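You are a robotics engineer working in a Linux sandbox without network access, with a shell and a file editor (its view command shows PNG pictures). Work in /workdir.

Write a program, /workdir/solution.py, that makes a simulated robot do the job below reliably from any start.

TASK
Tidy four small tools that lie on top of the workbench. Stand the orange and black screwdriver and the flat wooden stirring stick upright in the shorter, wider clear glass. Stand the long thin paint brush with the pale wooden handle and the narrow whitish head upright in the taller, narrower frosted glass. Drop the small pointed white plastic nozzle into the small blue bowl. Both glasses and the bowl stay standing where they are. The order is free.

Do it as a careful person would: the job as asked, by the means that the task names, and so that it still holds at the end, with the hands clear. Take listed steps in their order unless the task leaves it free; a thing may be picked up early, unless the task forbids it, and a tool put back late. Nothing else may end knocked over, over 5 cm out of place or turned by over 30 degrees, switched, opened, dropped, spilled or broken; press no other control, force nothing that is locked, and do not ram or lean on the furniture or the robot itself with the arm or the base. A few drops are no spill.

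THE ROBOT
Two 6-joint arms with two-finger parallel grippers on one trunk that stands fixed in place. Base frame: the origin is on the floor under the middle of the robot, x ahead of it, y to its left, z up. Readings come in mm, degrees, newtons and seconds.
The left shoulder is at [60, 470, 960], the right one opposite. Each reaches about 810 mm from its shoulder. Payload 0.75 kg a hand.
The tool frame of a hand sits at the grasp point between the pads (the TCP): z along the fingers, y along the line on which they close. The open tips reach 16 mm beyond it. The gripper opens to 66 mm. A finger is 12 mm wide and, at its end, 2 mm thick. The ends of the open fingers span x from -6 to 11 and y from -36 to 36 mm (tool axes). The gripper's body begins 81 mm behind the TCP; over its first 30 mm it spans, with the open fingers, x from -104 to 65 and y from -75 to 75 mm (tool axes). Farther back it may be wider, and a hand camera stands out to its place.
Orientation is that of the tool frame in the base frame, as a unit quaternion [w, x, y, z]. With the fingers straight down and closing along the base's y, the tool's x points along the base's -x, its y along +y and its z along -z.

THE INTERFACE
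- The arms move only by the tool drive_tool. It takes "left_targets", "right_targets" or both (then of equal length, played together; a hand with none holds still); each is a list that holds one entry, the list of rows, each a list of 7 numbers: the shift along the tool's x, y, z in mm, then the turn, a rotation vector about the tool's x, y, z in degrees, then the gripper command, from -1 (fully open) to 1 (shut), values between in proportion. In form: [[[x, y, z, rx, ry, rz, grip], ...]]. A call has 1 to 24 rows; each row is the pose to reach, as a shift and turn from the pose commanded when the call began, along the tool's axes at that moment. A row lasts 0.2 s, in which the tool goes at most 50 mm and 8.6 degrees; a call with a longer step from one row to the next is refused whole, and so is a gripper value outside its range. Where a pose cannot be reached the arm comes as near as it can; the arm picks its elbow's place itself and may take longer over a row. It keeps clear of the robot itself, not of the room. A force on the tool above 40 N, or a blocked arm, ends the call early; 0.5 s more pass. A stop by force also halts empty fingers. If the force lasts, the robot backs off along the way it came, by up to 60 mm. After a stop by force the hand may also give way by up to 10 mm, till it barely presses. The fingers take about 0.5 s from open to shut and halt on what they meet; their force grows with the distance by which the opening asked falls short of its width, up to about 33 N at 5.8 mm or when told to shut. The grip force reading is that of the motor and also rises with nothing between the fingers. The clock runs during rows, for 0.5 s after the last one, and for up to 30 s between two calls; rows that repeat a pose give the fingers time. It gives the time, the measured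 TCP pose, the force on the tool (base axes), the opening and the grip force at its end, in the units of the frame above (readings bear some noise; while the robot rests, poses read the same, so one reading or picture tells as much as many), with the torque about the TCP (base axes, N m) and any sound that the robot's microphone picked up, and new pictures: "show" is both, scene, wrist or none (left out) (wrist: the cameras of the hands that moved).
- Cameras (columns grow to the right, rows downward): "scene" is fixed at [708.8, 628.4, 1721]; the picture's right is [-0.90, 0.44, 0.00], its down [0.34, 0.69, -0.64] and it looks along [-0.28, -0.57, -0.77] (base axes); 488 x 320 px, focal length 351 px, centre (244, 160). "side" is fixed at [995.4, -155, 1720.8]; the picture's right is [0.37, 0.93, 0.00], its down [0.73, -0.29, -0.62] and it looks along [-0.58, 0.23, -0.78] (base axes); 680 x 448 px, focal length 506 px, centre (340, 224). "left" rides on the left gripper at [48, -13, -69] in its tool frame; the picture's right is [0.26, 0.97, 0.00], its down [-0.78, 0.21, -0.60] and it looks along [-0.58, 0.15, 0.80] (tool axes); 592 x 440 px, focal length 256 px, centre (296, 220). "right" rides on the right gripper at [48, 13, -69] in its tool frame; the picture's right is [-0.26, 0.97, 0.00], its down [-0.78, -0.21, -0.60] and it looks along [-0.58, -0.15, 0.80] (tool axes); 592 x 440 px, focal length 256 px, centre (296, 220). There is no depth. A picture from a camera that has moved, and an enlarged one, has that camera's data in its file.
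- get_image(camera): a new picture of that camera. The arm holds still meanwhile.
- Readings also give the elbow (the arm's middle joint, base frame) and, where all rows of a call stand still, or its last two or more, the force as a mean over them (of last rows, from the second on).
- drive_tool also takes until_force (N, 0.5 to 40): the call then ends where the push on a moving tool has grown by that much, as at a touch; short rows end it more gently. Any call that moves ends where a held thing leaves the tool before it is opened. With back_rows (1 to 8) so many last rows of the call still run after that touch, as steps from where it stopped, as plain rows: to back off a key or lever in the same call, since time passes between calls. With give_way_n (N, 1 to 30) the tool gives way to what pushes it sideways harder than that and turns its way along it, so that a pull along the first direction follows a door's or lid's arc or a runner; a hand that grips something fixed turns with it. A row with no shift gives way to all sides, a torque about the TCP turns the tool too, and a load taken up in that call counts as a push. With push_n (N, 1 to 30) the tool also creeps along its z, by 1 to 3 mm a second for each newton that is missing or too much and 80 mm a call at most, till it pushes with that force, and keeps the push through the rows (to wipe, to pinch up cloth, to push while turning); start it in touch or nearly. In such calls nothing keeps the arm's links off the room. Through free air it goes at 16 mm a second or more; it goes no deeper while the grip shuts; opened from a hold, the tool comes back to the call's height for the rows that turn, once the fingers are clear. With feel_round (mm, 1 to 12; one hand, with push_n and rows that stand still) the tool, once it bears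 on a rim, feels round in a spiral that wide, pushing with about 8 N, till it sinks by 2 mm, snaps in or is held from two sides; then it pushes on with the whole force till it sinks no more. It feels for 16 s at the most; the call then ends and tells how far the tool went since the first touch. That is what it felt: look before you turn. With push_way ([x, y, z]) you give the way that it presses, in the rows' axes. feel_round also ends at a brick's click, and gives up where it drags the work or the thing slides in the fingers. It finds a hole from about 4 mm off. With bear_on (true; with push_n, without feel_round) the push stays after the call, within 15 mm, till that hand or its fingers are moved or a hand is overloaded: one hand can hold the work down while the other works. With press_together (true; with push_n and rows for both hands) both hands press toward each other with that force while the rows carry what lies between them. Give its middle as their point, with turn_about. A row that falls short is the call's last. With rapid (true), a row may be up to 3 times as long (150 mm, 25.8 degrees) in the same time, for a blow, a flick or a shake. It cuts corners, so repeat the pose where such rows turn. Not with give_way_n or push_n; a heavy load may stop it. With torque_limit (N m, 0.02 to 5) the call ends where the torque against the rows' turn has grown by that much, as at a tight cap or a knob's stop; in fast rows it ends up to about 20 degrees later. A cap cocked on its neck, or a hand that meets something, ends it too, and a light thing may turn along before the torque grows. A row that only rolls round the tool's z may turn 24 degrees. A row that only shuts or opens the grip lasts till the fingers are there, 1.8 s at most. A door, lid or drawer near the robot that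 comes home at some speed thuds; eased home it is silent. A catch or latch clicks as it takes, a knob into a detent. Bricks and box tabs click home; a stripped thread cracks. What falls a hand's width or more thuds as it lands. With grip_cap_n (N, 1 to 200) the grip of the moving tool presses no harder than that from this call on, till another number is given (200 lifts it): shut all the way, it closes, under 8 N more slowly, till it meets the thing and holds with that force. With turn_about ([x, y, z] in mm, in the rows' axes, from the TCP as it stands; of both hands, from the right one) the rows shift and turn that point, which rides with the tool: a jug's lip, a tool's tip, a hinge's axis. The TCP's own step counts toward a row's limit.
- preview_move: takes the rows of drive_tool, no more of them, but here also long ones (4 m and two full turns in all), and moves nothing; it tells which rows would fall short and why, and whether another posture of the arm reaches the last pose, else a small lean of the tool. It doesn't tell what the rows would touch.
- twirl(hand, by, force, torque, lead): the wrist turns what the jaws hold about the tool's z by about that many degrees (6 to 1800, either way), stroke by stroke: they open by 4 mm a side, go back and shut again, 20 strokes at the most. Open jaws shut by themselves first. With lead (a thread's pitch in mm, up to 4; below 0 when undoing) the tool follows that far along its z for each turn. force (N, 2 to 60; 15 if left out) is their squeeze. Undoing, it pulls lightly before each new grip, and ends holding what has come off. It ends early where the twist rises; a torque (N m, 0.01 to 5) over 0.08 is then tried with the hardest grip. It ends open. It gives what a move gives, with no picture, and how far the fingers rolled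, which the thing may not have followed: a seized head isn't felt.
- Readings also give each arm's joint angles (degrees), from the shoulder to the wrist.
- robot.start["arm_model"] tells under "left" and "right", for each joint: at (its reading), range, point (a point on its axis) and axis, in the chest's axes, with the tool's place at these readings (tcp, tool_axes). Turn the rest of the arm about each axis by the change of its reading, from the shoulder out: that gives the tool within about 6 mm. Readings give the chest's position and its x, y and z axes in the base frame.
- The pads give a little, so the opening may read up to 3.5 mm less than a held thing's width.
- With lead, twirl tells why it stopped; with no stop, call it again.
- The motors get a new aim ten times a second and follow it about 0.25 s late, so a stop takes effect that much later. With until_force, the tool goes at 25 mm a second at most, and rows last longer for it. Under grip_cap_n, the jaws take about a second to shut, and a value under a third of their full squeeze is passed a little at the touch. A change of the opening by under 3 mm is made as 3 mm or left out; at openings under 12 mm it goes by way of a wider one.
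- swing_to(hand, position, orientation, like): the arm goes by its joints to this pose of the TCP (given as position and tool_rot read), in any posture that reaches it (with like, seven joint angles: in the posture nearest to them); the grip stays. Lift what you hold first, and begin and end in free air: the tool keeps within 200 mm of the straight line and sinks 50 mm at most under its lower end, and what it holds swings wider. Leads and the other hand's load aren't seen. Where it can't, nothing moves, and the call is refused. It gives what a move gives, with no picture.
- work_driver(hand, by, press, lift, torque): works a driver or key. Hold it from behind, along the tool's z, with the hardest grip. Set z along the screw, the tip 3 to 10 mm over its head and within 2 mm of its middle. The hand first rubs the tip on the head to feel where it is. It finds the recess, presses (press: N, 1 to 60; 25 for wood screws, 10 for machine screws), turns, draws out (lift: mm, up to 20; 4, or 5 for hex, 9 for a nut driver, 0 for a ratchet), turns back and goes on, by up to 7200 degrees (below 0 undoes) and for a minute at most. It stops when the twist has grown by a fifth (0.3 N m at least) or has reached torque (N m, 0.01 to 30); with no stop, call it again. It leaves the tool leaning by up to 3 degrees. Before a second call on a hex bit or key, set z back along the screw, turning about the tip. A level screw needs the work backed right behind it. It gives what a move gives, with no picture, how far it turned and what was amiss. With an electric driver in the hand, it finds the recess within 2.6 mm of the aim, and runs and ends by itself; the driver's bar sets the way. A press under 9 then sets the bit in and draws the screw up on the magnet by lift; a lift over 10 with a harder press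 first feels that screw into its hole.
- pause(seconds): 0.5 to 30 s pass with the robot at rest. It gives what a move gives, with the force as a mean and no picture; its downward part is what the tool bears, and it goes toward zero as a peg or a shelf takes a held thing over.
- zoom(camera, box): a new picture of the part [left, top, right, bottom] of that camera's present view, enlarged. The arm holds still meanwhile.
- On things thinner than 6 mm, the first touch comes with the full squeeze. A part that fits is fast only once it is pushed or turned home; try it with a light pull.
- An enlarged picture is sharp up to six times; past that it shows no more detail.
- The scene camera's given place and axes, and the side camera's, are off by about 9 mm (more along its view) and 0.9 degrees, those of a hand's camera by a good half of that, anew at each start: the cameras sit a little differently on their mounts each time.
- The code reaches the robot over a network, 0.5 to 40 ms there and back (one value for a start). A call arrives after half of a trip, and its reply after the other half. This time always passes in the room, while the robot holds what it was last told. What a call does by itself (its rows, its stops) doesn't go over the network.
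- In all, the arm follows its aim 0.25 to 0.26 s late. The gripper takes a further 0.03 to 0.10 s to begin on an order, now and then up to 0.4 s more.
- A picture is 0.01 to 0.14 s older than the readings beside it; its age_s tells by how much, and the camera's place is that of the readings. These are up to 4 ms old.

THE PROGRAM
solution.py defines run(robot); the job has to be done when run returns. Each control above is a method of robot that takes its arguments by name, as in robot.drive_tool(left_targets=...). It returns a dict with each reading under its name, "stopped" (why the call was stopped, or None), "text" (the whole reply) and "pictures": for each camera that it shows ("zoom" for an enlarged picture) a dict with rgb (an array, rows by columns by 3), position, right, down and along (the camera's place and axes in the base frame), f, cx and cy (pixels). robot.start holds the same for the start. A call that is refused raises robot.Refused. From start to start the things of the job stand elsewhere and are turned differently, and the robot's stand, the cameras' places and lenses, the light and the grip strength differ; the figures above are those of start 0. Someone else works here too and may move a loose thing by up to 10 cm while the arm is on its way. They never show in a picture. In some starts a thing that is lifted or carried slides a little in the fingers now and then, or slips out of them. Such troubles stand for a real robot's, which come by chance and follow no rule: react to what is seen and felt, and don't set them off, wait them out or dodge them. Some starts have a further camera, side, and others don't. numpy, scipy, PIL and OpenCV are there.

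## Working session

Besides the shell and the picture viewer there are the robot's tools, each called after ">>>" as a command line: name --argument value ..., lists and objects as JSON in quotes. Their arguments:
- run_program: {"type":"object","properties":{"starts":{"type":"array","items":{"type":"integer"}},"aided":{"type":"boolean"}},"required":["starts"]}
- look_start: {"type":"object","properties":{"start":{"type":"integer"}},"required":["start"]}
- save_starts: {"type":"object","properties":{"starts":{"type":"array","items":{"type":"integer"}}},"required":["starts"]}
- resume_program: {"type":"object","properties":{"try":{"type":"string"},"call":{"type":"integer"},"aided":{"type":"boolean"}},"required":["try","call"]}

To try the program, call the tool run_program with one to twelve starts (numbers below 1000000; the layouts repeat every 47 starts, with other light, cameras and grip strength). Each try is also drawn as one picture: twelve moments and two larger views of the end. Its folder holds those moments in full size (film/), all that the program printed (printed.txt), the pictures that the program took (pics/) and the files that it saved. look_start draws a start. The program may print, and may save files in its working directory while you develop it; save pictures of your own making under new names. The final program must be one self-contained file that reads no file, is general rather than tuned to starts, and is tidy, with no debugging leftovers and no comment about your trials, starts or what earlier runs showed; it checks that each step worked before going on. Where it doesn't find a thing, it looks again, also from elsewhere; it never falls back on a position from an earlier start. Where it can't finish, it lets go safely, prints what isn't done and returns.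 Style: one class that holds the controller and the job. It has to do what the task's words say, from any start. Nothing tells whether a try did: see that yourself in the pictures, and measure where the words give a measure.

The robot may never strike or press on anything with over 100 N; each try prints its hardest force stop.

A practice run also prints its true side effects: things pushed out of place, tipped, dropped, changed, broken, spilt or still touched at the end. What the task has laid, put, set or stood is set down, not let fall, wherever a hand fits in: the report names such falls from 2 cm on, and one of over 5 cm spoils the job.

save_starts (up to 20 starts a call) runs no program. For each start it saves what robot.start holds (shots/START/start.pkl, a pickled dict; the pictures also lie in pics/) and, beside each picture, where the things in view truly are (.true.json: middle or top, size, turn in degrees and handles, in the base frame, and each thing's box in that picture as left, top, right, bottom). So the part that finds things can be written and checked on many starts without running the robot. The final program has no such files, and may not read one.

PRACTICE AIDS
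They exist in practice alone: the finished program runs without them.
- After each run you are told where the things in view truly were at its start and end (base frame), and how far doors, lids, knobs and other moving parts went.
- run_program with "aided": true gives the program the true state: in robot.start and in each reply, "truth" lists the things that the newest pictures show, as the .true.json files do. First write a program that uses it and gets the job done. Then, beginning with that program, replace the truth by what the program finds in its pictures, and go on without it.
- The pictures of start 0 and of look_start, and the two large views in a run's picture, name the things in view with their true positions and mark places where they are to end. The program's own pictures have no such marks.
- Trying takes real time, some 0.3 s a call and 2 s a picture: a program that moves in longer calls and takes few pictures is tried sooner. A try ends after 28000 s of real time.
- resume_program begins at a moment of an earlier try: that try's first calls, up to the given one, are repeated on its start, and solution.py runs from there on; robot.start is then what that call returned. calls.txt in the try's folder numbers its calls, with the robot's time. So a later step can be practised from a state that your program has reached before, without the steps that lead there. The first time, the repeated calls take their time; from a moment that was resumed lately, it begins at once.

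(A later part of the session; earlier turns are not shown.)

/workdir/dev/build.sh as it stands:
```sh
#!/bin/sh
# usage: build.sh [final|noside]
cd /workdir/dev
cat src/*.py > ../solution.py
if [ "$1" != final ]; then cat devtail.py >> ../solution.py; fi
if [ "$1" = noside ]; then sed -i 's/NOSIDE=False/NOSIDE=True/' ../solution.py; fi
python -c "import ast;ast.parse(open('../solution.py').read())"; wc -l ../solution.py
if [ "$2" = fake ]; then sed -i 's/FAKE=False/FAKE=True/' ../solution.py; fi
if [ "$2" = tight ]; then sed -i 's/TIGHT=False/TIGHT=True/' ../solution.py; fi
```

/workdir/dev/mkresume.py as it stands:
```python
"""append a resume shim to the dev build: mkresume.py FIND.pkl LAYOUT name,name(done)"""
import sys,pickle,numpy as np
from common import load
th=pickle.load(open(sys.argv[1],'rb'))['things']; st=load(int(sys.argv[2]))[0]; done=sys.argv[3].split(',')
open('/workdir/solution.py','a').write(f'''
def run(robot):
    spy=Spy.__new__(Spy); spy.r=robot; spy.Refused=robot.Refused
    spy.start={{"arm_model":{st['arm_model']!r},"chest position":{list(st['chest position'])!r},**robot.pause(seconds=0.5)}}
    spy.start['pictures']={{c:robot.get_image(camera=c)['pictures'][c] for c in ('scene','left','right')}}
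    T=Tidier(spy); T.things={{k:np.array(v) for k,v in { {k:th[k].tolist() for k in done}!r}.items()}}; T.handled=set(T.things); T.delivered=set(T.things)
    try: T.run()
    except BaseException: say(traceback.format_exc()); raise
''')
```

```bash
cd /workdir; cat dev/src/30_things.py
```

```text
# ---------------------------------------------------------------- the things, fitted to the pictures
# A thing's frame has its origin at the end that is to point down, and its z along the thing.

def line(start, end):
    return np.linspace(start, end, 13)[1::2]


def turned_shape(profile, rings, colours, glass=False):
    """A round body from (height, radius) pairs, arcs that show as edges, and stretches of one colour.

    Its x is turned toward the camera, and angles count from there. The outline runs anticlockwise."""
    heights, radii = np.array(profile, float).T

    def surface(height, angle, beyond=0.0):
        return heading(angle) * (np.interp(height, heights, radii) + beyond)[..., None] + np.multiply.outer(height, UP)

    sides = [line(low, high) for low, high in zip(heights, heights[1:]) if high - low > 7]
    outline = [surface(side, 90.0) for side in sides] + [surface(side[::-1], -90.0) for side in sides]
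    outline += [surface(height, line(a, b)) for height, ends in rings for a, b in zip(ends, ends[1:])]
    spots = [(colour, np.concatenate([surface(line(low, high), angle, *beyond) for angle in angles]))
             for colour, low, high, angles, *beyond in colours]
    return Record(heights=heights, radii=radii, length=heights[-1], flat=False, glass=glass,
                  outline=np.array(outline), spots=spots)


def flat_shape(length, width, thickness):
    """A wooden strip with its x across its faces."""
    x, y, cuts = thickness / 2, width / 2, np.linspace(0, length, 9)
    outline = [line((a, b, low), (a, b, high)) for low, high in zip(cuts, cuts[1:])
               for a, b in ((x, y), (x, -y), (-x, y))]
    outline += [line((a, -y, end), (a, y, end)) for end in (0, length) for a in (x, -x)]
    spots = [("wood", np.concatenate([line((x, b, 0), (x, b, length)) for b in (-y / 2, y / 2)]))]
    return Record(heights=cuts, radii=np.full(len(cuts), y), length=length, flat=True, glass=False,
                  thickness=thickness, outline=np.array(outline), spots=spots)


def glass_shape(foot_radius, rim_radius, height):
    return turned_shape(np.linspace((0, foot_radius), (height, rim_radius), 6).tolist(),
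                        [(4.0, (-80, -40, 0, 40, 80)), (height, (110, 180, 250))],
                        [("wood", 10, height - 10, (-40, 40))], glass=True)


FRONT, ROUND, FACE = (-70, 70), (-90, 90, 270), (-25, 25)
SHAPES = {
    "screwdriver": turned_shape(
        [(0, 9), (3, 13), (10, 16), (30, 16.5), (50, 16.3), (65, 15), (77, 13), (85, 12.3), (95, 13.5), (101, 11.5),
         (103, 3), (136, 3), (170, 3), (200, 3), (204, 1.5)],
        [(3, ROUND), (15, FRONT), (77, FRONT), (101, ROUND)],
        [("orange", 3, 13, FACE), ("black", 20, 72, FACE), ("orange", 80, 98, FACE), ("grey", 109, 184, FACE),
         ("black", 190, 202, FACE)]),
    "brush": turned_shape(
        [(0, 7), (4, 10.5), (26, 12), (48, 13), (74, 13), (100, 13), (124, 13), (126, 10), (160, 8), (190, 8.5),
         (220, 9), (250, 7), (280, 4), (285, 2)],
        [(2, ROUND), (48, FRONT), (124, ROUND), (283, ROUND)],
        [("white", 4, 46, FACE), ("grey", 52, 120, FACE), ("wood", 130, 200, FACE), ("wood", 200, 280, FACE)]),
    "stick": flat_shape(280, 24, 5),
    "nozzle": turned_shape(
        [(0, 7.7), (13, 7.7), (34, 4.9), (56, 2)], [(0.0, ROUND)],
        [("white", 2, 26, FACE), ("white", 26, 52, FACE), ("other", 0, 56, (90,), 5), ("other", 0, 56, (-90,), 5),
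         ("other", -16, -8, FACE)]),
    "clear glass": glass_shape(31, 36, 98),
    "frosted glass": glass_shape(28.5, 31.5, 115),
    "bowl": turned_shape([(0, 3), (1, 32), (7, 42), (14, 49), (21, 54), (28, 58), (35, 61), (42, 63), (44, 63)],
                         [(43.0, range(0, 361, 30))], [("blue", 15, 35, (130, 180, 230))]),
}
HOMES = {"nozzle": "bowl", "screwdriver": "clear glass", "stick": "clear glass", "brush": "frosted glass"}
FLOORS = {"bowl": 8.0, "clear glass": 15.0, "frosted glass": 9.0}  # inside, over the bench
WALL = 3.0  # of a glass


def middle_of(name, frames):
    return frames[..., :3, 3] + frames[..., :3, 2] * SHAPES[name].length / 2


def ramp(values, zero, one):
    return np.clip((values - zero) / (one - zero), 0, 1)


def facing(shape, frames, eye):
    """The thing's frames, turned about its axis so that x and y point to the side of the eye."""
    axis = frames[:, :3, 2]
    towards = eye - frames[:, :3, 3]
    if not shape.flat:
        return pose(axes(axis, towards), frames[:, :3, 3])
    signs = np.where(np.einsum("ni,nij->nj", towards, frames[:, :3, :3]) < 0, -1.0, 1.0)
    signs[:, 2] = 1
    return pose(frames[:, :3, :3] * signs[:, None], frames[:, :3, 3])


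def pixels_of(view, frames, points):
    """Pixels (frames, points, 2) of a thing's points in each of its frames."""
    local = placed((np.linalg.inv(view.frame) @ frames).astype(np.float32), points.astype(np.float32))
    return local[..., :2] * (view.f / np.maximum(local[..., 2:], 1)) + view.centre.astype(np.float32)


def tones(view):
    """The picture's shades relative to the bench's, and a fourth layer of ones that marks the picture's area."""
    if "tones" not in view.cache:
        off = shades(blur(view.rgb, 0.7)) - view.wood
        view.cache["tones"] = np.dstack([off, np.ones(off.shape[:2])]).astype(np.float32)
    return view.cache["tones"]


def edge_marks(view, shape, frames, reach):
    """For each piece of the outline: how steady a step the picture has across it, and how much of it shows."""
    pieces = shape.outline.shape[:2]
    pixels = pixels_of(view, frames, shape.outline.reshape(-1, 3)).reshape(len(frames), *pieces, 2)
    run = np.gradient(pixels, axis=2)
    spacing = norm(run)[..., None] + 1e-6
    across = run[..., ::-1] * np.float32([reach, -reach]) / spacing
    one, other = lookup(tones(view), pixels + across), lookup(tones(view), pixels - across)
    steps = (one - other)[..., :3] * np.float32([1, 1.5, 2.5])
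    step = steps.mean(2)
    steady = np.square(step).sum(-1) / (np.square(steps).sum(-1).mean(2) + 0.04 ** 2)
    shown = one[..., 3] * other[..., 3] * (np.maximum(one[..., 0], other[..., 0]) > -1.0)
    if shape.glass:  # a glass dims the wood behind it a little; before other things it hardly shows
        steady *= (step[..., 0] + np.minimum(step[..., 1], 0) < 0) * ramp(norm(step), 0.9, 0.5)
        shown *= 0.2 + 0.8 * likeness("wood", other)
    return steady, shown.mean(2) * np.minimum(spacing.mean((2, 3)) / 2, 1)


def likeness(colour, tone):
    """From 0 to 1, how well shades relative to the bench's agree with a colour."""
    light, yellow, red = tone[..., 0], tone[..., 1], tone[..., 2]
    if colour == "black":
        return ramp(light, -0.5, -0.9)
    if colour == "orange":
        return ramp(red, 0.1, 0.22) * ramp(yellow, -0.1, 0.08) * ramp(light, -1.2, -0.8)
    if colour == "blue":
        return ramp(yellow, -0.3, -0.5) * ramp(red, -0.2, -0.35)
    if colour == "wood":
        return ramp(np.abs(yellow), 0.3, 0.15) * ramp(np.abs(red), 0.16, 0.09) * ramp(light, -1.0, -0.7)
    grey = ramp(yellow, -0.06, -0.18) * ramp(red, -0.3, -0.22) * ramp(light, -1.0, -0.7)
    white = grey * ramp(light, -0.5, 0.05)
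    return {"grey": grey, "white": white, "other": 1 - white}[colour]


def unhidden(colour, tone):
    """Zero outside the picture and where it is as dark as the robot, unless the colour is dark itself."""
    return tone[..., 3] * (tone[..., 0] > {"black": -9, "blue": -1.2}.get(colour, -1.0))


def rate(views, shape, frames, reach):
    """How well the thing in each frame agrees with the views: as a sum, as a share of what could be, and
    about how many whole views of it there are."""
    score, most = np.zeros((2, len(frames)))
    middle = frames[:, :3, 3].mean(0)
    for view in views:
        turned = facing(shape, frames, view.frame[:3, 3])
        steady, shown = edge_marks(view, shape, turned, max(1.1, reach * view.f / norm(middle - view.frame[:3, 3])))
        score += ((steady - 0.2) * shown).sum(1)
        most += 0.8 * shown.sum(1)
        for colour, points in shape.spots:
            tone = lookup(tones(view), pixels_of(view, turned, points))
            shown, usual = unhidden(colour, tone), 0.8 if colour in ("black", "wood", "other") else 0.4
            score += 3 * ((likeness(colour, tone) - usual) * shown).mean(1)
            most += 3 * (1 - usual) * shown.mean(1)
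    return score, score / (most + 0.15 * len(shape.outline)), most / len(shape.outline)


def varied(frame, changes, pivot):
    """A frame turned about a point on its z and shifted, for each row of changes (degrees, mm) in its axes."""
    rotation = turn(changes[:, :3])
    return frame @ pose(rotation, changes[:, 3:] + pivot * (UP - rotation[..., 2]))


def refine(views, shape, frame, spread, pivot=None):
    """The best frame near this one; spread gives the likely turns and shifts in its axes, about a point on z."""
    pivot = shape.length / 2 if pivot is None else pivot
    random, spread = np.random.default_rng(0), np.array(spread, float)
    sway = spread * [shape.length / 200, shape.length / 200, 0.2, 1, 1, 0.3]  # how far the outline moves, mm
    mean, scatter = np.zeros(6), np.eye(6)
    for count in [500, 250] + [120] * 14:
        x = np.vstack([mean, random.multivariate_normal(mean, scatter, count)])
        reach = np.clip(0.45 * np.sqrt(np.diag(scatter) @ sway ** 2), 0.9, 3.5)
        scores = rate(views, shape, varied(frame, x * spread, pivot), reach)[0] - 0.5 * np.square(x).sum(1)
        best = x[np.argsort(-scores)[:16]]
        mean, scatter = best.mean(0), 0.2 * scatter + 0.8 * (best - mean).T @ (best - mean) / len(best)
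    frames = varied(frame, mean[None] * spread, pivot)
    score, quality, seen = rate(views, shape, frames, 1.2)
    return Record(frame=frames[0], score=score[0], quality=quality[0], seen=seen[0])


def best_apart(points, scores, distance, count):
    """Indices of the highest scores whose points keep a distance from each other."""
    scores, chosen = scores.copy(), []
    while len(chosen) < count and scores.max() > 0:
        chosen.append(np.argmax(scores))
        scores[norm(points - points[chosen[-1]]) < distance] = 0
    return np.array(chosen, int)


def grid(area, step, heights):
    (x0, x1), (y0, y1) = area
    return np.stack(np.meshgrid(np.arange(x0, x1, step), np.arange(y0, y1, step), heights), -1).reshape(-1, 3)


def colour_seeds(views, colour, points):
    """Those of the points around which most of the views have this colour."""
    scores, around = np.zeros(len(points)), points[:, None] + 5 * heading(np.array([0.0, 120, 240]))
    for view in views:
        tone = lookup(tones(view), project(view, around)[0])
        scores += ((likeness(colour, tone) - 0.3) * unhidden(colour, tone)).sum(1)
    return points[best_apart(points, scores, 9, 60)]


def lying(points, anchors, slopes):
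    """Frames in all directions that have one of the anchor heights of their axis at one of the points."""
    index, yaw, slope, anchor = (a.ravel() for a in np.meshgrid(
        np.arange(len(points)), np.arange(0.0, 360, 10), np.radians(slopes), anchors))
    axis = heading(yaw) * np.cos(slope)[:, None] + UP * np.sin(slope)[:, None]
    return pose(axes(axis, UP), points[index] - anchor[:, None] * axis)


def within(area, points, margin=0):
    return np.all((points[..., :2] > area[:, 0] + margin) & (points[..., :2] < area[:, 1] - margin), -1)


def strips(views, shape, height, area):
    """Frames of a flat strip on the bench, wherever the view from above has two such long edges."""
    side, size = 600, 2  # a square of cells, two millimetres each
    middle = map_points(np.array(MAP_SHAPE) / 2, height + shape.thickness)
    cells = middle + size * (np.dstack([*np.mgrid[:side, :side], np.zeros((side, side))]) - [side / 2, side / 2, 0])
    total = np.zeros((side, side, 4), np.float32)
    for view in views:
        pixels, depth = project(view, cells)
        tone = lookup(tones(view), pixels)
        weight = cv2.erode(likeness("wood", tone) * tone[..., 3], np.ones((3, 3))) / (1 + (depth / view.f) ** 2)
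        total += tone * blur(weight.astype(np.float32), 1.5)[..., None] * (weight > 0)[..., None]
    layers = np.float32([total[..., 0] / (total[..., 3] + 1e-6), within(area, cells, 2 * shape.radii[0])])
    frames, scores, offset = [], [], round(shape.radii[0] / size)
    for yaw in np.arange(0, 180, 1.5):
        matrix = cv2.getRotationMatrix2D((side / 2, side / 2), -yaw, 1)
        light, allowed = (cv2.warpAffine(layer, matrix, (side, side)) for layer in layers)
        step = cv2.Sobel(light, -1, 1, 0, ksize=1)
        steady = cv2.blur(step, (1, 17)) ** 2 / (cv2.blur(step * step, (1, 17)) + 0.04 ** 2)
        both = np.sqrt(np.roll(steady, offset, 1) * np.roll(steady, -offset, 1))
        score = cv2.blur(both, (1, round(shape.length / size))) * allowed
        for _ in range(3):
            row, column = np.unravel_index(np.argmax(score), score.shape)
            y, x = size * (cv2.invertAffineTransform(matrix) @ [column, row, 1] - side / 2)
            centre = middle + [x, y, -shape.thickness / 2]
            frames.append(pose(axes(heading(yaw), UP), centre - heading(yaw) * shape.length / 2))
            scores.append(score[row, column])
            score[:, max(column - offset, 0):column + offset] = 0
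    frames = np.array(frames)
    bare, covered = wood_votes(views, placed(frames, np.outer(shape.heights, UP)), -0.45)
    return frames[best_apart(np.arange(len(frames))[:, None], scores * np.mean(bare > covered, 1) ** 2, 1, 25)]


def straight_edges(view, height):
    """Sight lines (n, 2, 3) to the ends of the longest straight edges that have pale wood on one side."""
    found = cv2.createLineSegmentDetector().detect(cv2.cvtColor(np.uint8(view.rgb), cv2.COLOR_RGB2GRAY))[0]
    ends = np.zeros((1, 2, 2)) if found is None else found.reshape(-1, 2, 2)
    spots, across = on_level(view, ends, height), unit(ends[:, 0] - ends[:, 1])[:, ::-1] * [4, -4]
    sides = lookup(tones(view), ends.mean(1) + np.array([across, -across]))
    length = norm(spots[:, 0] - spots[:, 1])
    worth = length * (length < 330) * (likeness("wood", sides) * (sides[..., 0] > -0.4)).max(0)
    return unit(spots[np.argsort(-worth * within(WORK_AREA, spots, -120).all(1))[:60]] - view.frame[:3, 3])


def tilted_strips(views, shape, height, area):
    """Frames of a strip that may lean or overhang, with one end over the area, along edges that two views share."""
    sights, edges = [(view.frame[:3, 3], straight_edges(view, height)) for view in views], [np.zeros((0, 2, 3))]
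    for (eye, rays), (other_eye, other_rays) in combinations(sights, 2):
        normals = np.cross(other_rays[:, 0], other_rays[:, 1])
        reach = normals @ (other_eye - eye) / (rays @ normals.T + 1e-9)
        ends = np.moveaxis(eye + reach[..., None] * rays[:, :, None], 1, 2)
        nearness = np.einsum("nmi,mki->nmk", unit(ends.mean(2) - other_eye), other_rays)
        shared = nearness.min(-1) > (other_rays[:, 0] * other_rays[:, 1]).sum(-1)
        edges.append(ends[shared & np.all(np.abs(ends[..., 2] - height - 30) < 85, -1)])
    edges = np.concatenate(edges + [edge[:, ::-1] for edge in edges])
    corners = pose(axes(edges[:, 1] - edges[:, 0], UP), edges[:, 0])
    frames = np.concatenate([corners @ pose(np.eye(3), (-shape.thickness / 2, side * shape.radii[0], -beyond))
                             for side in (-1, 1) for beyond in (0, 40, 80)])
    tips = placed(frames, np.outer([0, shape.length], UP))
    lowest = tips[..., 2].min(1) - height
    return frames[within(area, tips, 25).any(1) & (-70 < lowest) & (lowest < 12) & (np.abs(frames[:, 2, 2]) < 0.5)]


def search_strip(views, shape, height, area):
    """Fits of a strip flat on the bench and, unless one of them is good, of one in any attitude."""
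    fits = best_fits(views, shape, strips(views, shape, height, area), (1.5, 0.3, 0, 0.7, 2.5, 15))
    if not fits or fits[0].quality < 0.58:
        frames = tilted_strips(views[:2] + views[2:][-4:], shape, height, area)
        tilted = best_fits(views, shape, frames, (1.5, 1.5, 8, 3, 3, 20))
        fits += [fit for fit in tilted if certainty(views, shape, fit) > 0.42]
    return sorted(fits, key=merit, reverse=True)


WORK_AREA = np.array([[160.0, 860], [-380, 700]])
CLUTTER_HEIGHT = 60  # of the tools that lie about
SEEDS = {  # colour, heights of its middle over the bench, where it lies along the thing, slopes of the thing
    "screwdriver": ("orange", [15], [9, 90], [-2.7]),
    "brush": ("grey", [16, 28, 42], [24, 85], [0, 7, 14]),
    "nozzle": ("white", [8], [14, 30], [0]),
}
STANDING, LYING = (0, 0, 0, 4, 4, 0.5), (4, 2.5, 0, 2.5, 4, 7)


def search(views, name, height, area):
    """Fits of a thing that lies or stands anywhere in an area of the bench, the best first."""
    shape, spread = SHAPES[name], STANDING
    if shape.flat:
        return search_strip(views, shape, height, area)
    if name in SEEDS:
        colour, heights, anchors, slopes = SEEDS[name]
        points = colour_seeds(views, colour, grid(area, 4, height + np.array(heights)))
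        frames, spread = lying(points, anchors, slopes), LYING
    else:
        frames = pose(np.eye(3), grid(area, 5, [height]))
    return best_fits(views, shape, frames, spread)


def merit(fit):
    return fit.score * max(fit.quality, 0) ** 3


def certainty(views, shape, fit):
    """A fit's quality, less for few views and for soft shading that would fit a little to the side as well."""
    shifts = 7 * heading(np.array([90.0, 270, 0, 180] if shape.glass else [90.0, 270]))
    aside = rate(views, shape, fit.frame @ pose(np.eye(3), shifts), 1.2)[1].mean()
    return fit.quality - 0.5 * aside - 0.25 / max(fit.seen, 0.1)


def best_fits(views, shape, frames, spread, reach=2.5):
    """Fits from the most promising of many frames, the best first."""
    if len(frames) == 0:
        return []
    parts = np.array_split(frames, len(frames) // 2000 + 1)
    scores = np.concatenate([np.prod(np.maximum(rate(views, shape, part, reach)[:2], 0), 0) for part in parts])
    ends = np.hstack([frames[:, :3, 3], frames[:, :3, 3] + shape.length * frames[:, :3, 2]])
    fits = [refine(views, shape, frames[i], spread) for i in best_apart(ends, scores + 1e-9, 25, 4)]
    return sorted(fits, key=merit, reverse=True)


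def search_around(views, shape, frame, spread, pivot):
    """Like refine, for a thing that may be so far off that a single fit would catch on a wrong edge."""
    frames = varied(frame, np.random.default_rng(0).standard_normal((6000, 6)) * spread, pivot)
    return best_fits(views, shape, frames, np.minimum(spread, [2, 2, 8, 4, 4, 8]), reach=4)[0]


def squared(frame):
    """The nearest frame, in the tool's, that lies midway between the fingers and along their faces."""
    return pose(axes(frame[:3, 2] * [1, 0, 1], frame[:3, 0] * [1, 0, 1]), frame[:3, 3] * [1, 0, 1])


def fit_held(views, name, tool, frame, play):
    """The fit of a thing that was at this frame in the tool's and may have slid; the tool may be off by play."""
    shape, pivot, frame = SHAPES[name], np.linalg.inv(frame)[2, 3], tool @ frame
    if name == "nozzle":  # the fingers hide most of it
        return refine(views, shape, frame, (0, 0, 0, 4, 2, 4))
    fit = refine(views, shape, frame, (1.5, 3, 2 * shape.flat, 3, 3, 3), pivot)
    for doubtful, swing, slide in ((0.5, 5, 10), (0.43, 30, 25)):
        if fit.quality < doubtful:
            spread = (1.5 + play / 6, swing, (2 + play / 6) * shape.flat, 5 + play / 2, 2.5 + play, slide)
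            other = search_around(views, shape, frame, spread, pivot)
            fit = other if other.score > fit.score + 3 else fit
    return fit


def search_inside(views, name, holder):
    """The best fit of a thing that stands or lies in its glass or bowl."""
    shape, random, count = SHAPES[name], np.random.default_rng(0), 6000
    way = heading(random.uniform(0, 360, count))
    spot = holder[:3, 3] + UP * FLOORS[HOMES[name]] + heading(random.uniform(0, 360, count)) * 22 * np.sqrt(
        random.random((count, 1)))
    if name == "nozzle":
        frames, spread = pose(axes(way, UP), spot + UP * 10 - way * 22), (10, 8, 0, 3, 4, 4)
    else:
        axis = UP + way * random.uniform(0, 0.6, (count, 1))
        frames = pose(axes(axis, way + random.normal(0, 0.3, (count, 3))), spot)
        spread = (3, 3, 20 * shape.flat, 5, 5, 3)
    return best_fits(views, shape, frames, spread)[0]


def skin(shape):
    """Points about six millimetres apart on a thing's surface."""
    if shape.flat:
        return np.array([(0, y, z) for y in np.linspace(-1, 1, 5) * shape.radii[0]
                         for z in np.arange(0, shape.length + 1, 5)])
    profile = np.column_stack([shape.heights, shape.radii])
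    run = np.concatenate([[0], np.cumsum(norm(np.diff(profile, axis=0)))])
    marks = np.linspace(0, run[-1], int(run[-1] / 6) + 2)
    return np.concatenate([heading(np.linspace(0, 360, int(radius) + 4)) * radius + UP * height for height, radius
                           in zip(np.interp(marks, run, shape.heights), np.interp(marks, run, shape.radii))])


def wood_votes(views, points, darkest):
    """In how many views each point lies before bare wood, and in how many before something else."""
    bare, covered = np.zeros((2,) + points.shape[:-1])
    for view in views:
        tone = lookup(tones(view), project(view, points)[0])
        shown = unhidden("wood" if view.name in HANDS else "black", tone)
        wood = likeness("wood", tone) * ramp(tone[..., 0], darkest, 0.6 * darkest)
        bare, covered = bare + shown * wood, covered + shown * (1 - wood)
    return bare, covered


def bench_area(views, height):
    """The ranges of x and y that the bench's top takes up within the work area."""
    xs, ys = (np.arange(low, high, 4) for low, high in WORK_AREA)
    bare, covered = wood_votes(views, grid(WORK_AREA, 4, [height]).reshape(len(ys), len(xs), 3), -0.45)
    share = bare / (bare + covered + 0.01)
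    along_x, along_y = (np.cumsum(np.percentile(share, 70, axis) - 0.85) for axis in (0, 1))
    return np.array([[xs[np.argmin(along_x[:60])], xs[-1]], [ys[np.argmin(along_y[:60])], ys[-1]]])


def clutter(views, height, area, known):
    """Points of the other things on the bench: most views show no bare wood through them."""
    levels = np.arange(20, CLUTTER_HEIGHT + 1, 10)
    cells = grid(area, 6, height + levels).reshape(len(np.arange(*area[1], 6)), -1, len(levels), 3)
    bare, covered = wood_votes(views, cells, -0.9)
    unknown = within(area, cells, 15) & (cKDTree(known[:, :2]).query(cells[..., :2])[0] > 8)
    solid = unknown & (covered > 2 * bare + 0.5)
    solid = cv2.morphologyEx(np.cumprod(solid, 2).astype(np.uint8), cv2.MORPH_OPEN, np.ones((3, 3)))
    return cells[solid > 0]
```

```bash
cd /workdir; cat dev/devtail.py; ls runs/025_start1414 | head -80; sed -n 210,230p runs/025_start1414/calls.txt | cut -c1-200
```

```text
# ================================================================ DEV recorder
import pickle, time, traceback, os
TN={'screwdriver':'cross screwdriver','brush':'sash brush','stick':'stirring stick','nozzle':'cartridge nozzle','clear glass':'drinking glass','frosted glass':'frosted glass','bowl':'small bowl'}
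np.set_printoptions(precision=1,suppress=True,linewidth=200)
class Dev:
    log=open('dev.log','w'); csv=open('force.txt','w'); calls=0; truth={}; me=None; n=0; t=0; depth=0
    NOSIDE=False; FAKE=False; TIGHT=False; kept=set()
def say(*a): print(f'[{Dev.calls} t{Dev.t:.0f} c{time.process_time():.0f}]',*a,file=Dev.log,flush=True)
_print=print
def print(*a,**k):
    if 'file' not in k: say('>>>',*a)
    _print(*a,**k)
class Spy:
    def __init__(s,r):
        s.r=r; s.start=dict(r.start); s.Refused=r.Refused; s.note(r.start)
        if Dev.NOSIDE: s.start['pictures']={k:v for k,v in s.start['pictures'].items() if k!='side'}
    def note(s,o):
        for t in o.get('truth') or []: Dev.truth[t['name']]=t
        Dev.t=o.get('t',Dev.t)
    def __getattr__(s,n):
        def f(**k):
            Dev.calls+=1; o=getattr(s.r,n)(**k); s.note(o)
            if n=='drive_tool':
                h='left' if 'left_targets' in k else 'right'; _print(Dev.calls,h,*o[h+'_joint angles'],*o[h+'_force'],int(bool(o['stopped'])),file=Dev.csv,flush=True)
            return o
        return f
def tr(name):
    t=Dev.truth.get(TN[name]); return f"true {t['centre']} tilt {t['tilt']} z {t['foot_top_z']}" if t else ''
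def mid(name,F): return (F[:3,3]+F[:3,2]*SHAPES[name].length/2)
def er(name,F):
    t=Dev.truth.get(TN[name]); return (mid(name,F)-t['centre']).round(0) if t else ''
def shot(tag,views,items):
    ims=[]
    for v in views[:6]:
        P=[pixels_of(v,facing(SHAPES[k],F[None],v.frame[:3,3]),SHAPES[k].outline.reshape(-1,3))[0] for k,F in items]
        px=np.concatenate(P); lo,hi=px.min(0),px.max(0); c=(lo+hi)/2; s=360/(max(hi-lo)*1.3+20)
        M=np.array([[s,0,180-s*c[0]],[0,s,180-s*c[1]]],float); im=cv2.warpAffine(v.rgb.clip(0,255).astype(np.uint8),M,(360,360),flags=cv2.INTER_AREA)
        for p in px@M[:,:2].T+M[:,2]:
            if 0<=p.min() and p.max()<359: im[int(p[1]+.5),int(p[0]+.5)]=(255,0,255)
        ims.append(im)
    Dev.n+=1
    if ims: cv2.imwrite(f'v{Dev.n:03d}_{tag}.jpg',np.hstack(ims)[...,::-1],[1,92])
    return Dev.n
def keep(tag,obj):
    def clean(o):
        if isinstance(o,list): return [clean(x) for x in o]
        if isinstance(o,Record) and hasattr(o,'rgb'): return Record(**{**vars(o),'cache':{}})
        return o
    pickle.dump({k:clean(v) for k,v in obj.items()},open(f'k{Dev.n:03d}_{tag}.pkl','wb'))
_refine=refine; FITS=[]
def refine(*a,**k):
    f=_refine(*a,**k); FITS.append(f); return f
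def fits(): return ' '.join(f'q{f.quality:.2f}/s{f.seen:.1f}' for f in FITS[-6:])
def wrap(name):
    def deco(after):
        old=getattr(Tidier,name)
        def new(self,*a,**k): return after(self,lambda: old(self,*a,**k),*a,**k)
        setattr(Tidier,name,new)
    return deco
@wrap('find')
def _(s,go,name,views):
    FITS.clear(); r=go(); n=''
    if not r or name in s.done: n=shot('find_'+name[:5],views,[(name,s.things[name])] if name in s.things else [(name,FITS[0].frame)] if FITS else [])
    if not r or (name in s.handled and name not in Dev.kept): keep('find',dict(views=views,name=name,things=s.things,height=s.height,area=s.area,truth=Dev.truth)); Dev.kept.add(name) if name in s.done else 0
    say('find',name,r,'done' if name in s.done else '',n,fits(),'err '+str(er(name,s.things[name])) if r else '','tilt %.0f'%np.degrees(np.arccos(s.things[name][2,2])) if r else '',tr(name)); return r
@wrap('has_moved')
def _(s,go,name,views):
    FITS.clear(); F=s.things[name]; r=go(); n=shot('moved_'+name[:5],views,[(name,FITS[-1].frame)]) if r or name in HOMES else ''
    if r: keep('moved',dict(views=views,name=name,frame=F))
    say('  has_moved',name,r,n,fits(),mid(name,FITS[-1].frame)-mid(name,F),len(views)); return r
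@wrap('refit_load')
def _(s,go,hand,views):
    FITS.clear(); L=s.arms[hand].load; F=s.held(hand); pv=np.linalg.inv(L.frame)[2,3]
    try: r=None; r=go(); return r
    finally:
        W=s.held(hand); n=shot('load',views,[(L.name,W)]); keep('load',dict(views=views,name=L.name,frame=F,pivot=pv,truth=Dev.truth))
        d=np.linalg.inv(F)@W
        say('  load',r,n,''.join(v.name[1] for v in views),'q',' '.join('%.2f'%f.quality for f in FITS[:1]+sorted(FITS[1:],key=merit)[-1:]),'d',d[:3,3].round(0),turn_of(d[:3,:3]).round(0),'foot',(W[:3,3]-s.things[HOMES[L.name]][:3,3]).round(0),'err',er(L.name,W),'w%.1f'%s.width(hand))
@wrap('aligned_views')
def _(s,go,hand):
    r=go(); E=s.arms[hand].error; say('  align',hand,bool(r),'err',turn_of(E[:3,:3]),E[:3,3]); return r
@wrap('plan')
def _(s,go,name):
    r=go()
    say('plan',name,(r.hand,round(r.cost,1),'at',r.grip[:3,3],'z',r.grip[:3,2].round(2).tolist(),'x',r.grip[:3,0].round(1).tolist(),s.is_pinned(name),r.slide) if r else None); return r
@wrap('settle')
def _(s,go,hand,**k):
    c=Dev.calls; T0=s.tool(hand); go(); a=s.arms[hand]; T=s.tool(hand); G=forward(a,a.aim)[0]
    say('  settle',hand,Dev.calls-c,T0[:3,3]-G[:3,3],T[:3,3]-G[:3,3],'%.1f'%gap(T,G)[1],'F',np.array(s.state[hand+'_force']),'trim',a.trim)
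@wrap('travel')
def _(s,go,hand,tool):
    c=Dev.calls; go()
    if Dev.calls>c: say('  travel',hand,tool[:3,3],'q',s.arms[hand].aim,'free %.0f'%Dev.free)
_route=route
def route(*a):
    r=_route(*a); Dev.free=r[1]; return r
@wrap('grip')
def _(s,go,hand,opening,**k):
    go(); a=s.arms[hand]; say('  grip',hand,opening,'->',s.width(hand),s.state[hand+'_finger_force'],'tcp',(s.tool(hand)@a.error)[:3,3])
@wrap('pick')
def _(s,go,plan): say('PICK',plan.name); go()
@wrap('put')
def _(s,go,hand):
    say('PUT')
    if Dev.FAKE:
        home=HOMES[s.arms[hand].load.name]; r=np.random.default_rng(Dev.calls); d=heading(r.uniform(0,360))*r.uniform(25,100)
        for k in [home]+s.inside(home): s.things[k]=shifted(s.things[k],d)
        say('FAKE',home,d)
    go()
@wrap('survey')
def _(s,go):
    r=go(); say('survey',len(r),s.height,s.fixed,[(a.mount-a.given_mount)[:3,3] for a in s.arms.values()]); keep('survey',dict(views=r,height=s.height)); return r
def run(robot):
    if Dev.TIGHT: GRIPS['nozzle']=[(28,(32,),(30,45),(-30,30,-15,15),-3)]; GRIPS['stick'][1]=(42,(268,),(50,40),(0,),-12)
    try: Tidier(Spy(robot)).run()
    except BaseException: say(traceback.format_exc()); raise
    finally: say('END')
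calls.txt
dev.log
film
film.png
force.txt
k000_survey.pkl
k004_load.pkl
k005_load.pkl
k006_load.pkl
k007_find.pkl
k012_load.pkl
k013_load.pkl
k014_load.pkl
k015_load.pkl
k016_load.pkl
k017_load.pkl
k018_load.pkl
k019_find.pkl
k023_load.pkl
k025_find.pkl
k027_find.pkl
k028_find.pkl
k029_find.pkl
k030_find.pkl
k031_find.pkl
k032_find.pkl
k033_find.pkl
k034_find.pkl
k037_load.pkl
k038_load.pkl
k039_load.pkl
k040_load.pkl
k041_load.pkl
k042_load.pkl
k043_find.pkl
k045_find.pkl
k047_find.pkl
k048_find.pkl
k049_find.pkl
k050_find.pkl
k051_find.pkl
k052_find.pkl
k053_find.pkl
k054_find.pkl
k057_find.pkl
k059_find.pkl
k060_find.pkl
k061_find.pkl
k062_find.pkl
k063_find.pkl
k064_find.pkl
k065_find.pkl
k066_find.pkl
k069_find.pkl
k071_find.pkl
k072_find.pkl
k073_find.pkl
k074_find.pkl
k075_find.pkl
k076_find.pkl
k077_find.pkl
k078_find.pkl
pics
printed.txt
solution.py
v001_moved_nozzl.jpg
v002_moved_stick.jpg
v003_moved_nozzl.jpg
v004_load.jpg
v005_load.jpg
v006_load.jpg
v007_find_nozzl.jpg
v008_moved_screw.jpg
v009_moved_stick.jpg
v010_moved_brush.jpg
v011_moved_screw.jpg
v012_load.jpg
v013_load.jpg
v014_load.jpg
v015_load.jpg
210 211.2 s zoom
211 214.7 s drive_tool
212 214.7 s zoom
213 214.8 s zoom
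214 214.8 s get_image
215 215.1 s zoom
216 219.2 s drive_tool
217 220.7 s drive_tool
218 222.4 s drive_tool
219 225.6 s drive_tool
220 228.8 s drive_tool
221 230.9 s drive_tool
222 231.0 s zoom
223 231.0 s zoom
224 231.0 s zoom
225 231.0 s zoom
226 231.1 s zoom
227 231.1 s zoom
228 231.1 s zoom
229 231.1 s zoom
230 231.2 s zoom
```

```bash
cd /workdir/dev; sed -i "s/for c in ('scene','left','right')/for c in ('scene','side','left','right')/" mkresume.py; sh build.sh side; python mkresume.py ../runs/025_start1414/k025_find.pkl 4 nozzle,screwdriver; tail -12 ../solution.py | cut -c1-250; grep -n "slipped" -B8 -A8 ../runs/025_start1414/dev.log | cut -c1-220 | head -50
```

```text
1868 ../solution.py
    if Dev.TIGHT: GRIPS['nozzle']=[(28,(32,),(30,45),(-30,30,-15,15),-3)]; GRIPS['stick'][1]=(42,(268,),(50,40),(0,),-12)
    try: Tidier(Spy(robot)).run()
    except BaseException: say(traceback.format_exc()); raise
    finally: say('END')

def run(robot):
    spy=Spy.__new__(Spy); spy.r=robot; spy.Refused=robot.Refused
    spy.start={"arm_model":{'left': {'at': [59.61, 16.32, 0.0, 43.54, 0.0, 120.74, 59.52], 'range': [[-175.0, 175.0], [-104.0, 70.0], [0.0, 0.0], [2.0, 178.0], [-175.0, 175.0], [-105.0, 126.0], [-175.0, 175.0]], 'point': [[60.0, 470.0, -48.0], [60.0,
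    spy.start['pictures']={c:robot.get_image(camera=c)['pictures'][c] for c in ('scene','side','left','right')}
    T=Tidier(spy); T.things={k:np.array(v) for k,v in {'nozzle': [[-0.018207628954613916, -0.17174148043799065, -0.9849737794189338, 760.3814103851001], [-0.002391821432128783, 0.9851417510603118, -0.1717265544581248, -150.32272823284308], [0.9998313
    try: T.run()
    except BaseException: say(traceback.format_exc()); raise
```

>>> resume_program --try "025_start1414" --call 221 --aided true

```text
start 1414: the program ran to its end; ended at 442 s after 226 calls; force stops 0; side effects: none; picture: runs/031_start1414/film.png
truly, at the start (base frame, mm): sash brush middle [459.0, 310.0, 922.0], turned -178.0 degrees; frosted glass middle [569.0, 239.0, 938.0], turned 2.0 degrees; cross screwdriver middle [474.0, 127.0, 895.0], turned -153.0 degrees; drinking glass middle [636.0, 13.0, 929.0], turned 12.0 degrees; stirring stick middle [475.0, -63.0, 882.0], turned 0.0 degrees; cartridge nozzle middle [562.0, -115.0, 887.0], turned -165.0 degrees; small bowl middle [734.0, -149.0, 902.0], turned 77.0 degrees; cordless driver bit middle [420.0, 362.0, 908.0], turned to -0.5 degrees (shut 0.0, open 360.0); cordless driver direction switch middle [546.0, 348.0, 907.0], slid to 0.0 (shut 0.0, open 14.0)
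truly, at the end (base frame, mm): sash brush middle [555.0, 252.0, 1028.0], turned 120.0 degrees; frosted glass middle [569.0, 239.0, 938.0], turned 1.0 degrees; cross screwdriver middle [635.0, 20.0, 993.0], turned 137.0 degrees; drinking glass middle [636.0, 13.0, 929.0], turned 12.0 degrees; stirring stick middle [618.0, -20.0, 1030.0], turned -118.0 degrees; cartridge nozzle middle [728.0, -152.0, 892.0], turned -172.0 degrees; small bowl middle [734.0, -149.0, 902.0], turned 77.0 degrees; cordless driver bit middle [420.0, 362.0, 908.0], turned to -0.5 degrees (shut 0.0, open 360.0); cordless driver trigger middle [497.0, 426.0, 909.0], slid to -0.0 (shut 0.0, open 8.0); battery pack A middle [507.0, 543.0, 911.0], turned -170.0 degrees; cordless driver middle [509.0, 435.0, 909.0], turned -170.0 degrees; battery pack A latch middle [547.0, 553.0, 911.0], turned to 0.0 degrees (shut 0.0, open 60.0); cordless driver direction switch middle [546.0, 348.0, 907.0], slid to 0.0 (shut 0.0, open 14.0)
truly, parts that move: cordless driver bit turns from 0 (shut) to 360 (open) degrees: -0.5 at the start, -0.5 to -0.5 on the way, -0.5 at the end; cordless driver direction switch slides from 0 (shut) to 14 (open) mm: 0 at the start, 0 to 0 on the way, 0 at the end; cordless driver trigger slides from 0 (shut) to 8 (open) mm: -0 at the start, -0 to -0 on the way, -0 at the end; battery pack A latch turns from 0 (shut) to 60 (open) degrees: 0 at the start, 0 to 0 on the way, 0 at the end; heat gun switch slides from 0 (shut) to 14 (open) mm: 0 at the start, 0 to 0 on the way, 0 at the end
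the nozzle is in the bowl
the screwdriver is in the clear glass
the stick is in the clear glass
the brush is in the frosted glass
```

View /workdir/runs/031_start1414/film.png

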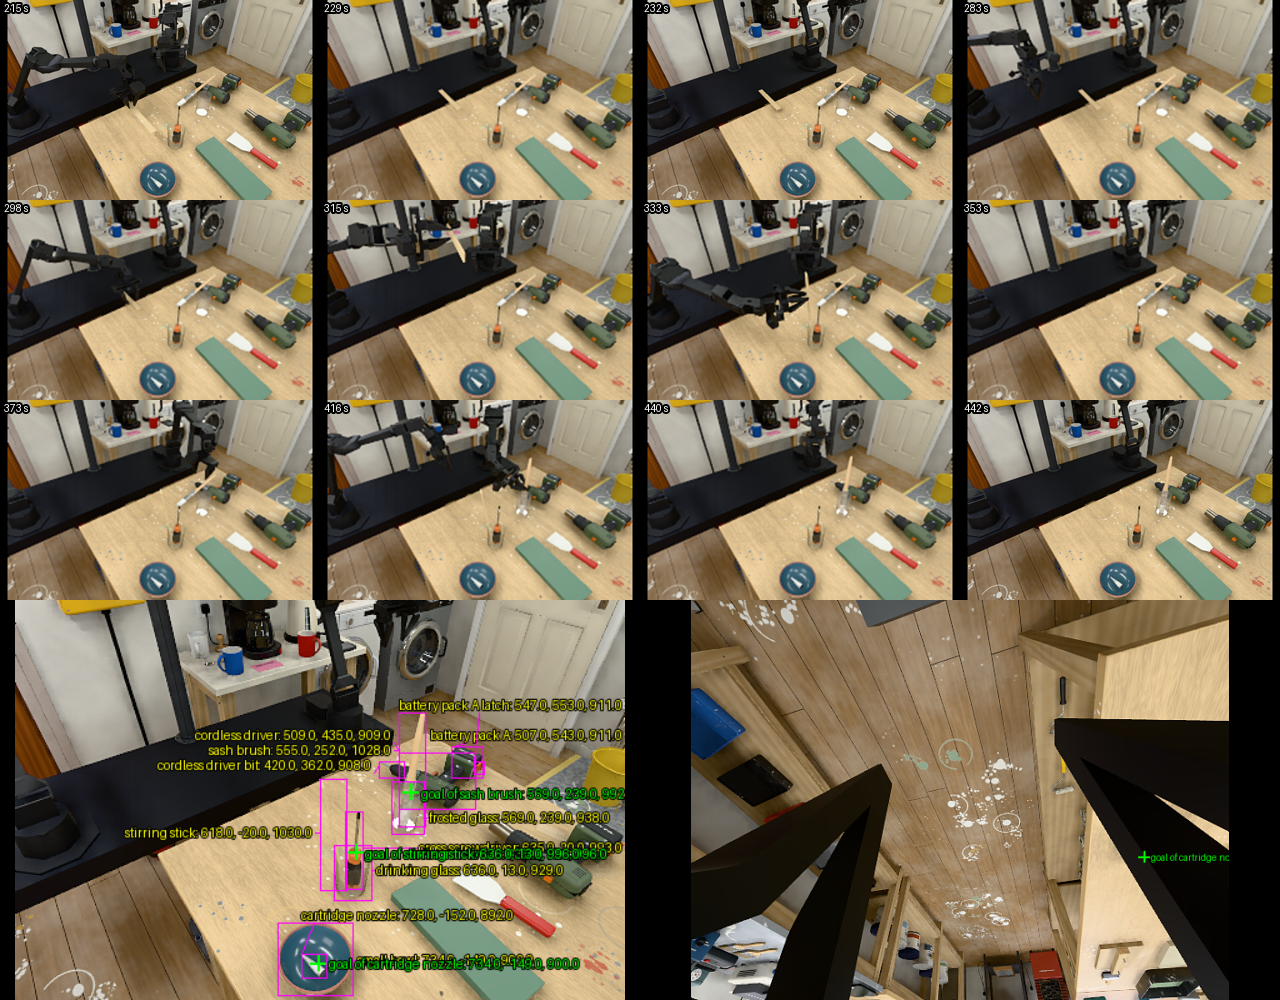

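```bash
cd /workdir; grep -v -E "align|travel" runs/031_start1414/dev.log | cut -c1-230 | head -70
```

```text
[29 t250 c8] survey 8 879.8982316894447 ['side', 'scene'] [array([ 0.2, -1.9, -6.4]), array([-9.1, -4.5,  4.9])]
[29 t250 c11] find bowl True   q0.87/s4.6 q0.84/s4.6 q0.85/s4.6 q0.85/s4.6 err [ 2. -1. -0.] tilt 0 true [734.0, -149.0, 902.0] tilt 0 z [880.0, 924.0]
[29 t250 c16] find frosted glass True   q0.58/s4.1 q0.35/s4.5 q0.30/s4.6 q0.25/s2.6 q0.31/s4.1 err [ 3. -0. -1.] tilt 0 true [569.0, 239.0, 938.0] tilt 0 z [880.0, 995.0]
[29 t250 c20] find clear glass True   q0.68/s4.3 q0.31/s4.1 q0.68/s4.3 q0.30/s2.6 q0.35/s4.5 err [ 3. -1. -0.] tilt 0 true [636.0, 13.0, 929.0] tilt 0 z [880.0, 978.0]
[29 t250 c25] find brush True   q0.71/s4.8 q0.71/s4.8 q0.70/s4.8 q0.71/s4.8 err [2. 0. 1.] tilt 75 true [460.0, 310.0, 922.0] tilt 75 z [871.0, 973.0]
[29 t250 c26] find screwdriver True done 1 q0.71/s5.7 err [ 6. -4.  1.] tilt 1 true [635.0, 20.0, 993.0] tilt 93 z [891.0, 1096.0]
[29 t250 c32] find stick True   q0.46/s4.0 q0.45/s4.1 q0.73/s2.8 q0.73/s2.8 q0.73/s2.8 q0.61/s2.9 err [ 2. -1.  0.] tilt 104 true [250.0, 10.0, 870.0] tilt 166 z [833.0, 907.0]
[29 t250 c32] find nozzle True done 2 q0.68/s5.9 err [ 5. -3.  4.] tilt 91 true [728.0, -152.0, 892.0] tilt 1 z [884.0, 900.0]
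[29 t250 c33] plan stick ('right', np.float64(1.7), 'at', array([ 15.3,   0. , 195. ]), 'z', [-1.0, -0.0, -0.0], 'x', [0.0, 0.0, 1.0], False, array([0., 0., 0.]))
[29 t250 c33] PICK stick
[34 t288 c33]   settle right 2 [-7.4 -2.4 -2.8] [-0.4  0.2 -0.2] 0.3 F [ -7.4 -22.5  -6.3] trim [-0.8  0.9 -2.1  0.5  0.4 -0.8]
[37 t288 c33]   has_moved stick False 3 q0.84/s2.3 [-0.1  0.  -0.1] 3
[41 t293 c33]   settle right 3 [1.4 1.4 0.8] [0.8 1.1 0.3] 0.3 F [ -7.8 -18.   -2.2] trim [-0.8  1.1 -2.5  0.5  0.8 -0.8]
[44 t293 c34]   has_moved stick False 4 q0.78/s2.1 [-1.9  0.4 -0.5] 3
[45 t295 c34]   grip right 48 -> 47.9 0.1 tcp [295.4   4.6 932.8]
[48 t298 c34]   settle right 2 [1.8 2.  3.8] [1.6 1.1 3.8] 0.8 F [-0.1  1.8 11.4] trim [-0.8  1.3 -1.7  1.   0.5 -0.7]
[49 t300 c34]   grip right 0 -> 22.9 32.7 tcp [300.5  -0.9 897.6]
[53 t302 c35]   load True 5 iic q 0.74 d [ 2. -1. -2.] [-0. -1.  0.] foot [-551.   12.   37.] err [-0. -1. -2.] w22.9
[53 t302 c35] PUT
[58 t306 c35]   has_moved clear glass False  q0.67/s2.5 [-0.1 -0.1 -0.2] 3
[64 t322 c36]   settle right 2 [-8.2  1.  -2.2] [ 0.6  0.2 -1.6] 0.5 F [-20.3 -10.2  -4.3] trim [-0.3  1.7 -3.  -1.   0.1  2.2]
[70 t322 c37]   has_moved clear glass False  q0.66/s2.4 [ 0.1 -0.1 -0.1] 3
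[70 t322 c37]   load True 6 iice q 0.57 d [-13.  -0.   1.] [-0.  4. -2.] foot [  1. -19. 137.] err [ 3. -1. -4.] w22.8
[74 t327 c37]   settle right 3 [-0.3 -0.  -2.2] [ 2.  -0.3 -5.6] 0.8 F [ 1.4  0.7 -8.9] trim [-0.3  1.9 -3.  -1.   0.4  2.1]
[80 t327 c38]   has_moved clear glass False  q0.67/s2.4 [-0.   0.1 -0.1] 3
[80 t327 c38]   load True 7 iice q 0.59 d [-1.  1.  3.] [0. 0. 1.] foot [ -9. -23. 134.] err [ 3. -0. -3.] w22.8
[82 t330 c38]   settle right 1 [ 1.1  0.6 -3.6] [ 1.2 -0.  -1.1] 0.3 F [25.4 13.6  0.3] trim [-0.3  1.5 -2.6 -0.3  0.1  1.2]
[88 t330 c39]   has_moved clear glass False  q0.66/s2.4 [ 0.1  0.1 -0.1] 3
[88 t330 c39]   load True 8 iice q 0.63 d [ 1. -0.  2.] [ 0. -0. -2.] foot [-11. -21. 111.] err [ 3. -2. -1.] w22.8
[89 t333 c39]   settle right 0 [-0.1 -1.   1. ] [-0.1 -1.   1. ] 0.3 F [-0.8  1.2  4.3] trim [-0.3  1.5 -2.6 -0.3  0.1  1.2]
[95 t333 c40]   has_moved clear glass False  q0.68/s2.4 [ 0.1 -0.1 -0.1] 3
[95 t333 c40]   load True 9 iice q 0.62 d [0. 1. 1.] [ 0. -0. -0.] foot [-10. -18.  77.] err [ 3. -1.  1.] w22.8
[96 t336 c40]   settle right 0 [-0.4 -0.2  0.8] [-0.4 -0.2  0.8] 0.5 F [5.  1.1 4.2] trim [-0.3  1.5 -2.6 -0.3  0.1  1.2]
[102 t336 c41]   has_moved clear glass False  q0.66/s2.4 [ 0.  -0.1  0. ] 3
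[102 t336 c42]   load True 10 iice q 0.57 d [-1. -0.  0.] [ 0.  0. -1.] foot [ -8. -11.  30.] err [ 4. -1.  0.] w22.8
[103 t338 c42]   settle right 0 [ 0.  -0.5  1. ] [ 0.  -0.5  1. ] 0.3 F [4.1 3.2 5.8] trim [-0.3  1.5 -2.6 -0.3  0.1  1.2]
[104 t341 c42]   grip right 48 -> 47.9 0.0 tcp [ 615.8  -31.4 1083. ]
[107 t350 c42]   grip right 66.0 -> 65.8 0.1 tcp [ 247.  -470.5 1198.3]
[125 t359 c43] find bowl True   q0.79/s3.1 err [ 2. -1. -0.] tilt 0 true [734.0, -149.0, 902.0] tilt 0 z [880.0, 924.0]
[125 t359 c43] find frosted glass True   q0.58/s2.3 err [ 3. -0. -1.] tilt 0 true [569.0, 239.0, 938.0] tilt 0 z [880.0, 995.0]
[125 t359 c43] find clear glass True   q0.67/s2.7 err [ 3. -1. -1.] tilt 0 true [636.0, 13.0, 929.0] tilt 0 z [880.0, 978.0]
[125 t359 c44] find brush True   q0.70/s2.8 err [2. 0. 0.] tilt 75 true [460.0, 310.0, 922.0] tilt 75 z [871.0, 973.0]
[125 t359 c44] find screwdriver True done 11 q0.61/s3.7 err [ 6. -4.  1.] tilt 0 true [635.0, 20.0, 993.0] tilt 93 z [891.0, 1096.0]
[125 t359 c46] find stick True done 12 q0.55/s3.1 q0.52/s3.1 q0.29/s3.1 q0.49/s3.1 q0.56/s3.1 err [ 3. -2.  2.] tilt 10 true [618.0, -20.0, 1030.0] tilt 80 z [892.0, 1168.0]
[125 t359 c46] find nozzle True done 13 q0.74/s3.9 err [ 5. -3.  4.] tilt 92 true [728.0, -152.0, 892.0] tilt 1 z [884.0, 900.0]
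[127 t368 c48] plan brush ('left', np.float64(0.4), 'at', array([  0.,   0., 142.]), 'z', [-0.94, -0.0, -0.34], 'x', [-0.3, 0.0, 0.9], False, array([0., 0., 0.]))
[127 t368 c48] PICK brush
[130 t375 c48]   settle left 1 [-1.6 -1.   3.3] [-0.5 -0.5 -0.6] 0.3 F [-15.5   4.   -5.9] trim [-0.1  0.7 -0.3  0.1  0.2 -0.3]
[133 t375 c48]   has_moved frosted glass False  q0.57/s1.7 [-0.1 -0.5 -0.1] 3
[133 t375 c49]   has_moved brush False 14 q0.71/s2.6 [ 0.  -0.7 -0.6] 3
[134 t377 c49]   settle left 0 [-0.4 -1.1 -0.5] [-0.4 -1.1 -0.5] 0.4 F [1.1 0.9 5.7] trim [-0.1  0.7 -0.3  0.1  0.2 -0.3]
[137 t377 c49]   has_moved brush False 15 q0.66/s2.2 [-0.3  1.  -0. ] 3
[138 t379 c49]   grip left 44 -> 44.0 0.1 tcp [460.4 309.4 954.4]
[139 t381 c49]   settle left 0 [-0.4 -0.7 -0.6] [-0.4 -0.7 -0.6] 0.3 F [ 0.7 -0.3  5.5] trim [-0.1  0.7 -0.3  0.1  0.2 -0.3]
[140 t382 c49]   grip left 0 -> 14.8 32.6 tcp [461.2 309.5 920.7]
[144 t385 c50]   load True 16 eic q 0.60 d [1. 3. 2.] [ 1.  1. -0.] foot [-104.  -56.   91.] err [3. 2. 1.] w14.8
[144 t385 c50] PUT
[149 t389 c51]   has_moved frosted glass False  q0.58/s2.4 [ 0.1  0.5 -0.1] 3
[154 t398 c51]   settle left 2 [-3.1 -1.3  0.9] [ 0.3  0.3 -0.2] 0.1 F [-14.    9.2  -5.1] trim [-0.6  0.4 -0.5  0.2 -0.2 -0.3]
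[161 t398 c52]   has_moved frosted glass False  q0.53/s2.1 [ 0.2  0.  -0.2] 3
[161 t398 c52]   load True 17 eici q 0.56 d [-5.  3. -1.] [ 1.  2. -0.] foot [ -2.   3. 158.] err [ 2. -0.  1.] w14.6
[162 t401 c52]   settle left 0 [1.  0.5 1.2] [1.  0.5 1.2] 0.3 F [-1.1 -1.8  5.2] trim [-0.6  0.4 -0.5  0.2 -0.2 -0.3]
[169 t401 c53]   has_moved frosted glass False  q0.52/s2.1 [-0.3 -0.3 -0.1] 3
[169 t401 c54]   load True 18 eici q 0.58 d [-0.  3. -1.] [1. 0. 0.] foot [ -1.   3. 125.] err [ 2. -1.  2.] w14.6
[171 t404 c54]   settle left 1 [ 1.5  1.2 -2.1] [ 0.5 -0.4 -1.4] 0.2 F [ 14.7 -10.3   1.1] trim [-0.3  0.1 -0.4  0.2 -0.2 -0.1]
[178 t404 c55]   has_moved frosted glass False  q0.53/s2.2 [ 0.1  0.1 -0.1] 3
[178 t404 c55]   load True 19 eici q 0.57 d [-0.  3.  1.] [1. 0. 0.] foot [ -4.   1. 123.] err [ 2. -1.  2.] w14.6
[182 t409 c55]   settle left 3 [-1.2 -1.2  3.4] [0.6 0.8 1.8] 0.4 F [ 3.  -1.  -4.5] trim [-0.4  0.3 -0.5  0.  -0.  -0.2]
[189 t409 c56]   has_moved frosted glass False  q0.51/s2.2 [-0.2  0.  -0.1] 3
[189 t409 c56]   load True 20 eici q 0.54 d [-1.  3.  0.] [ 1.  0. -0.] foot [ 1.  1. 84.] err [ 3. -0.  1.] w14.6
```

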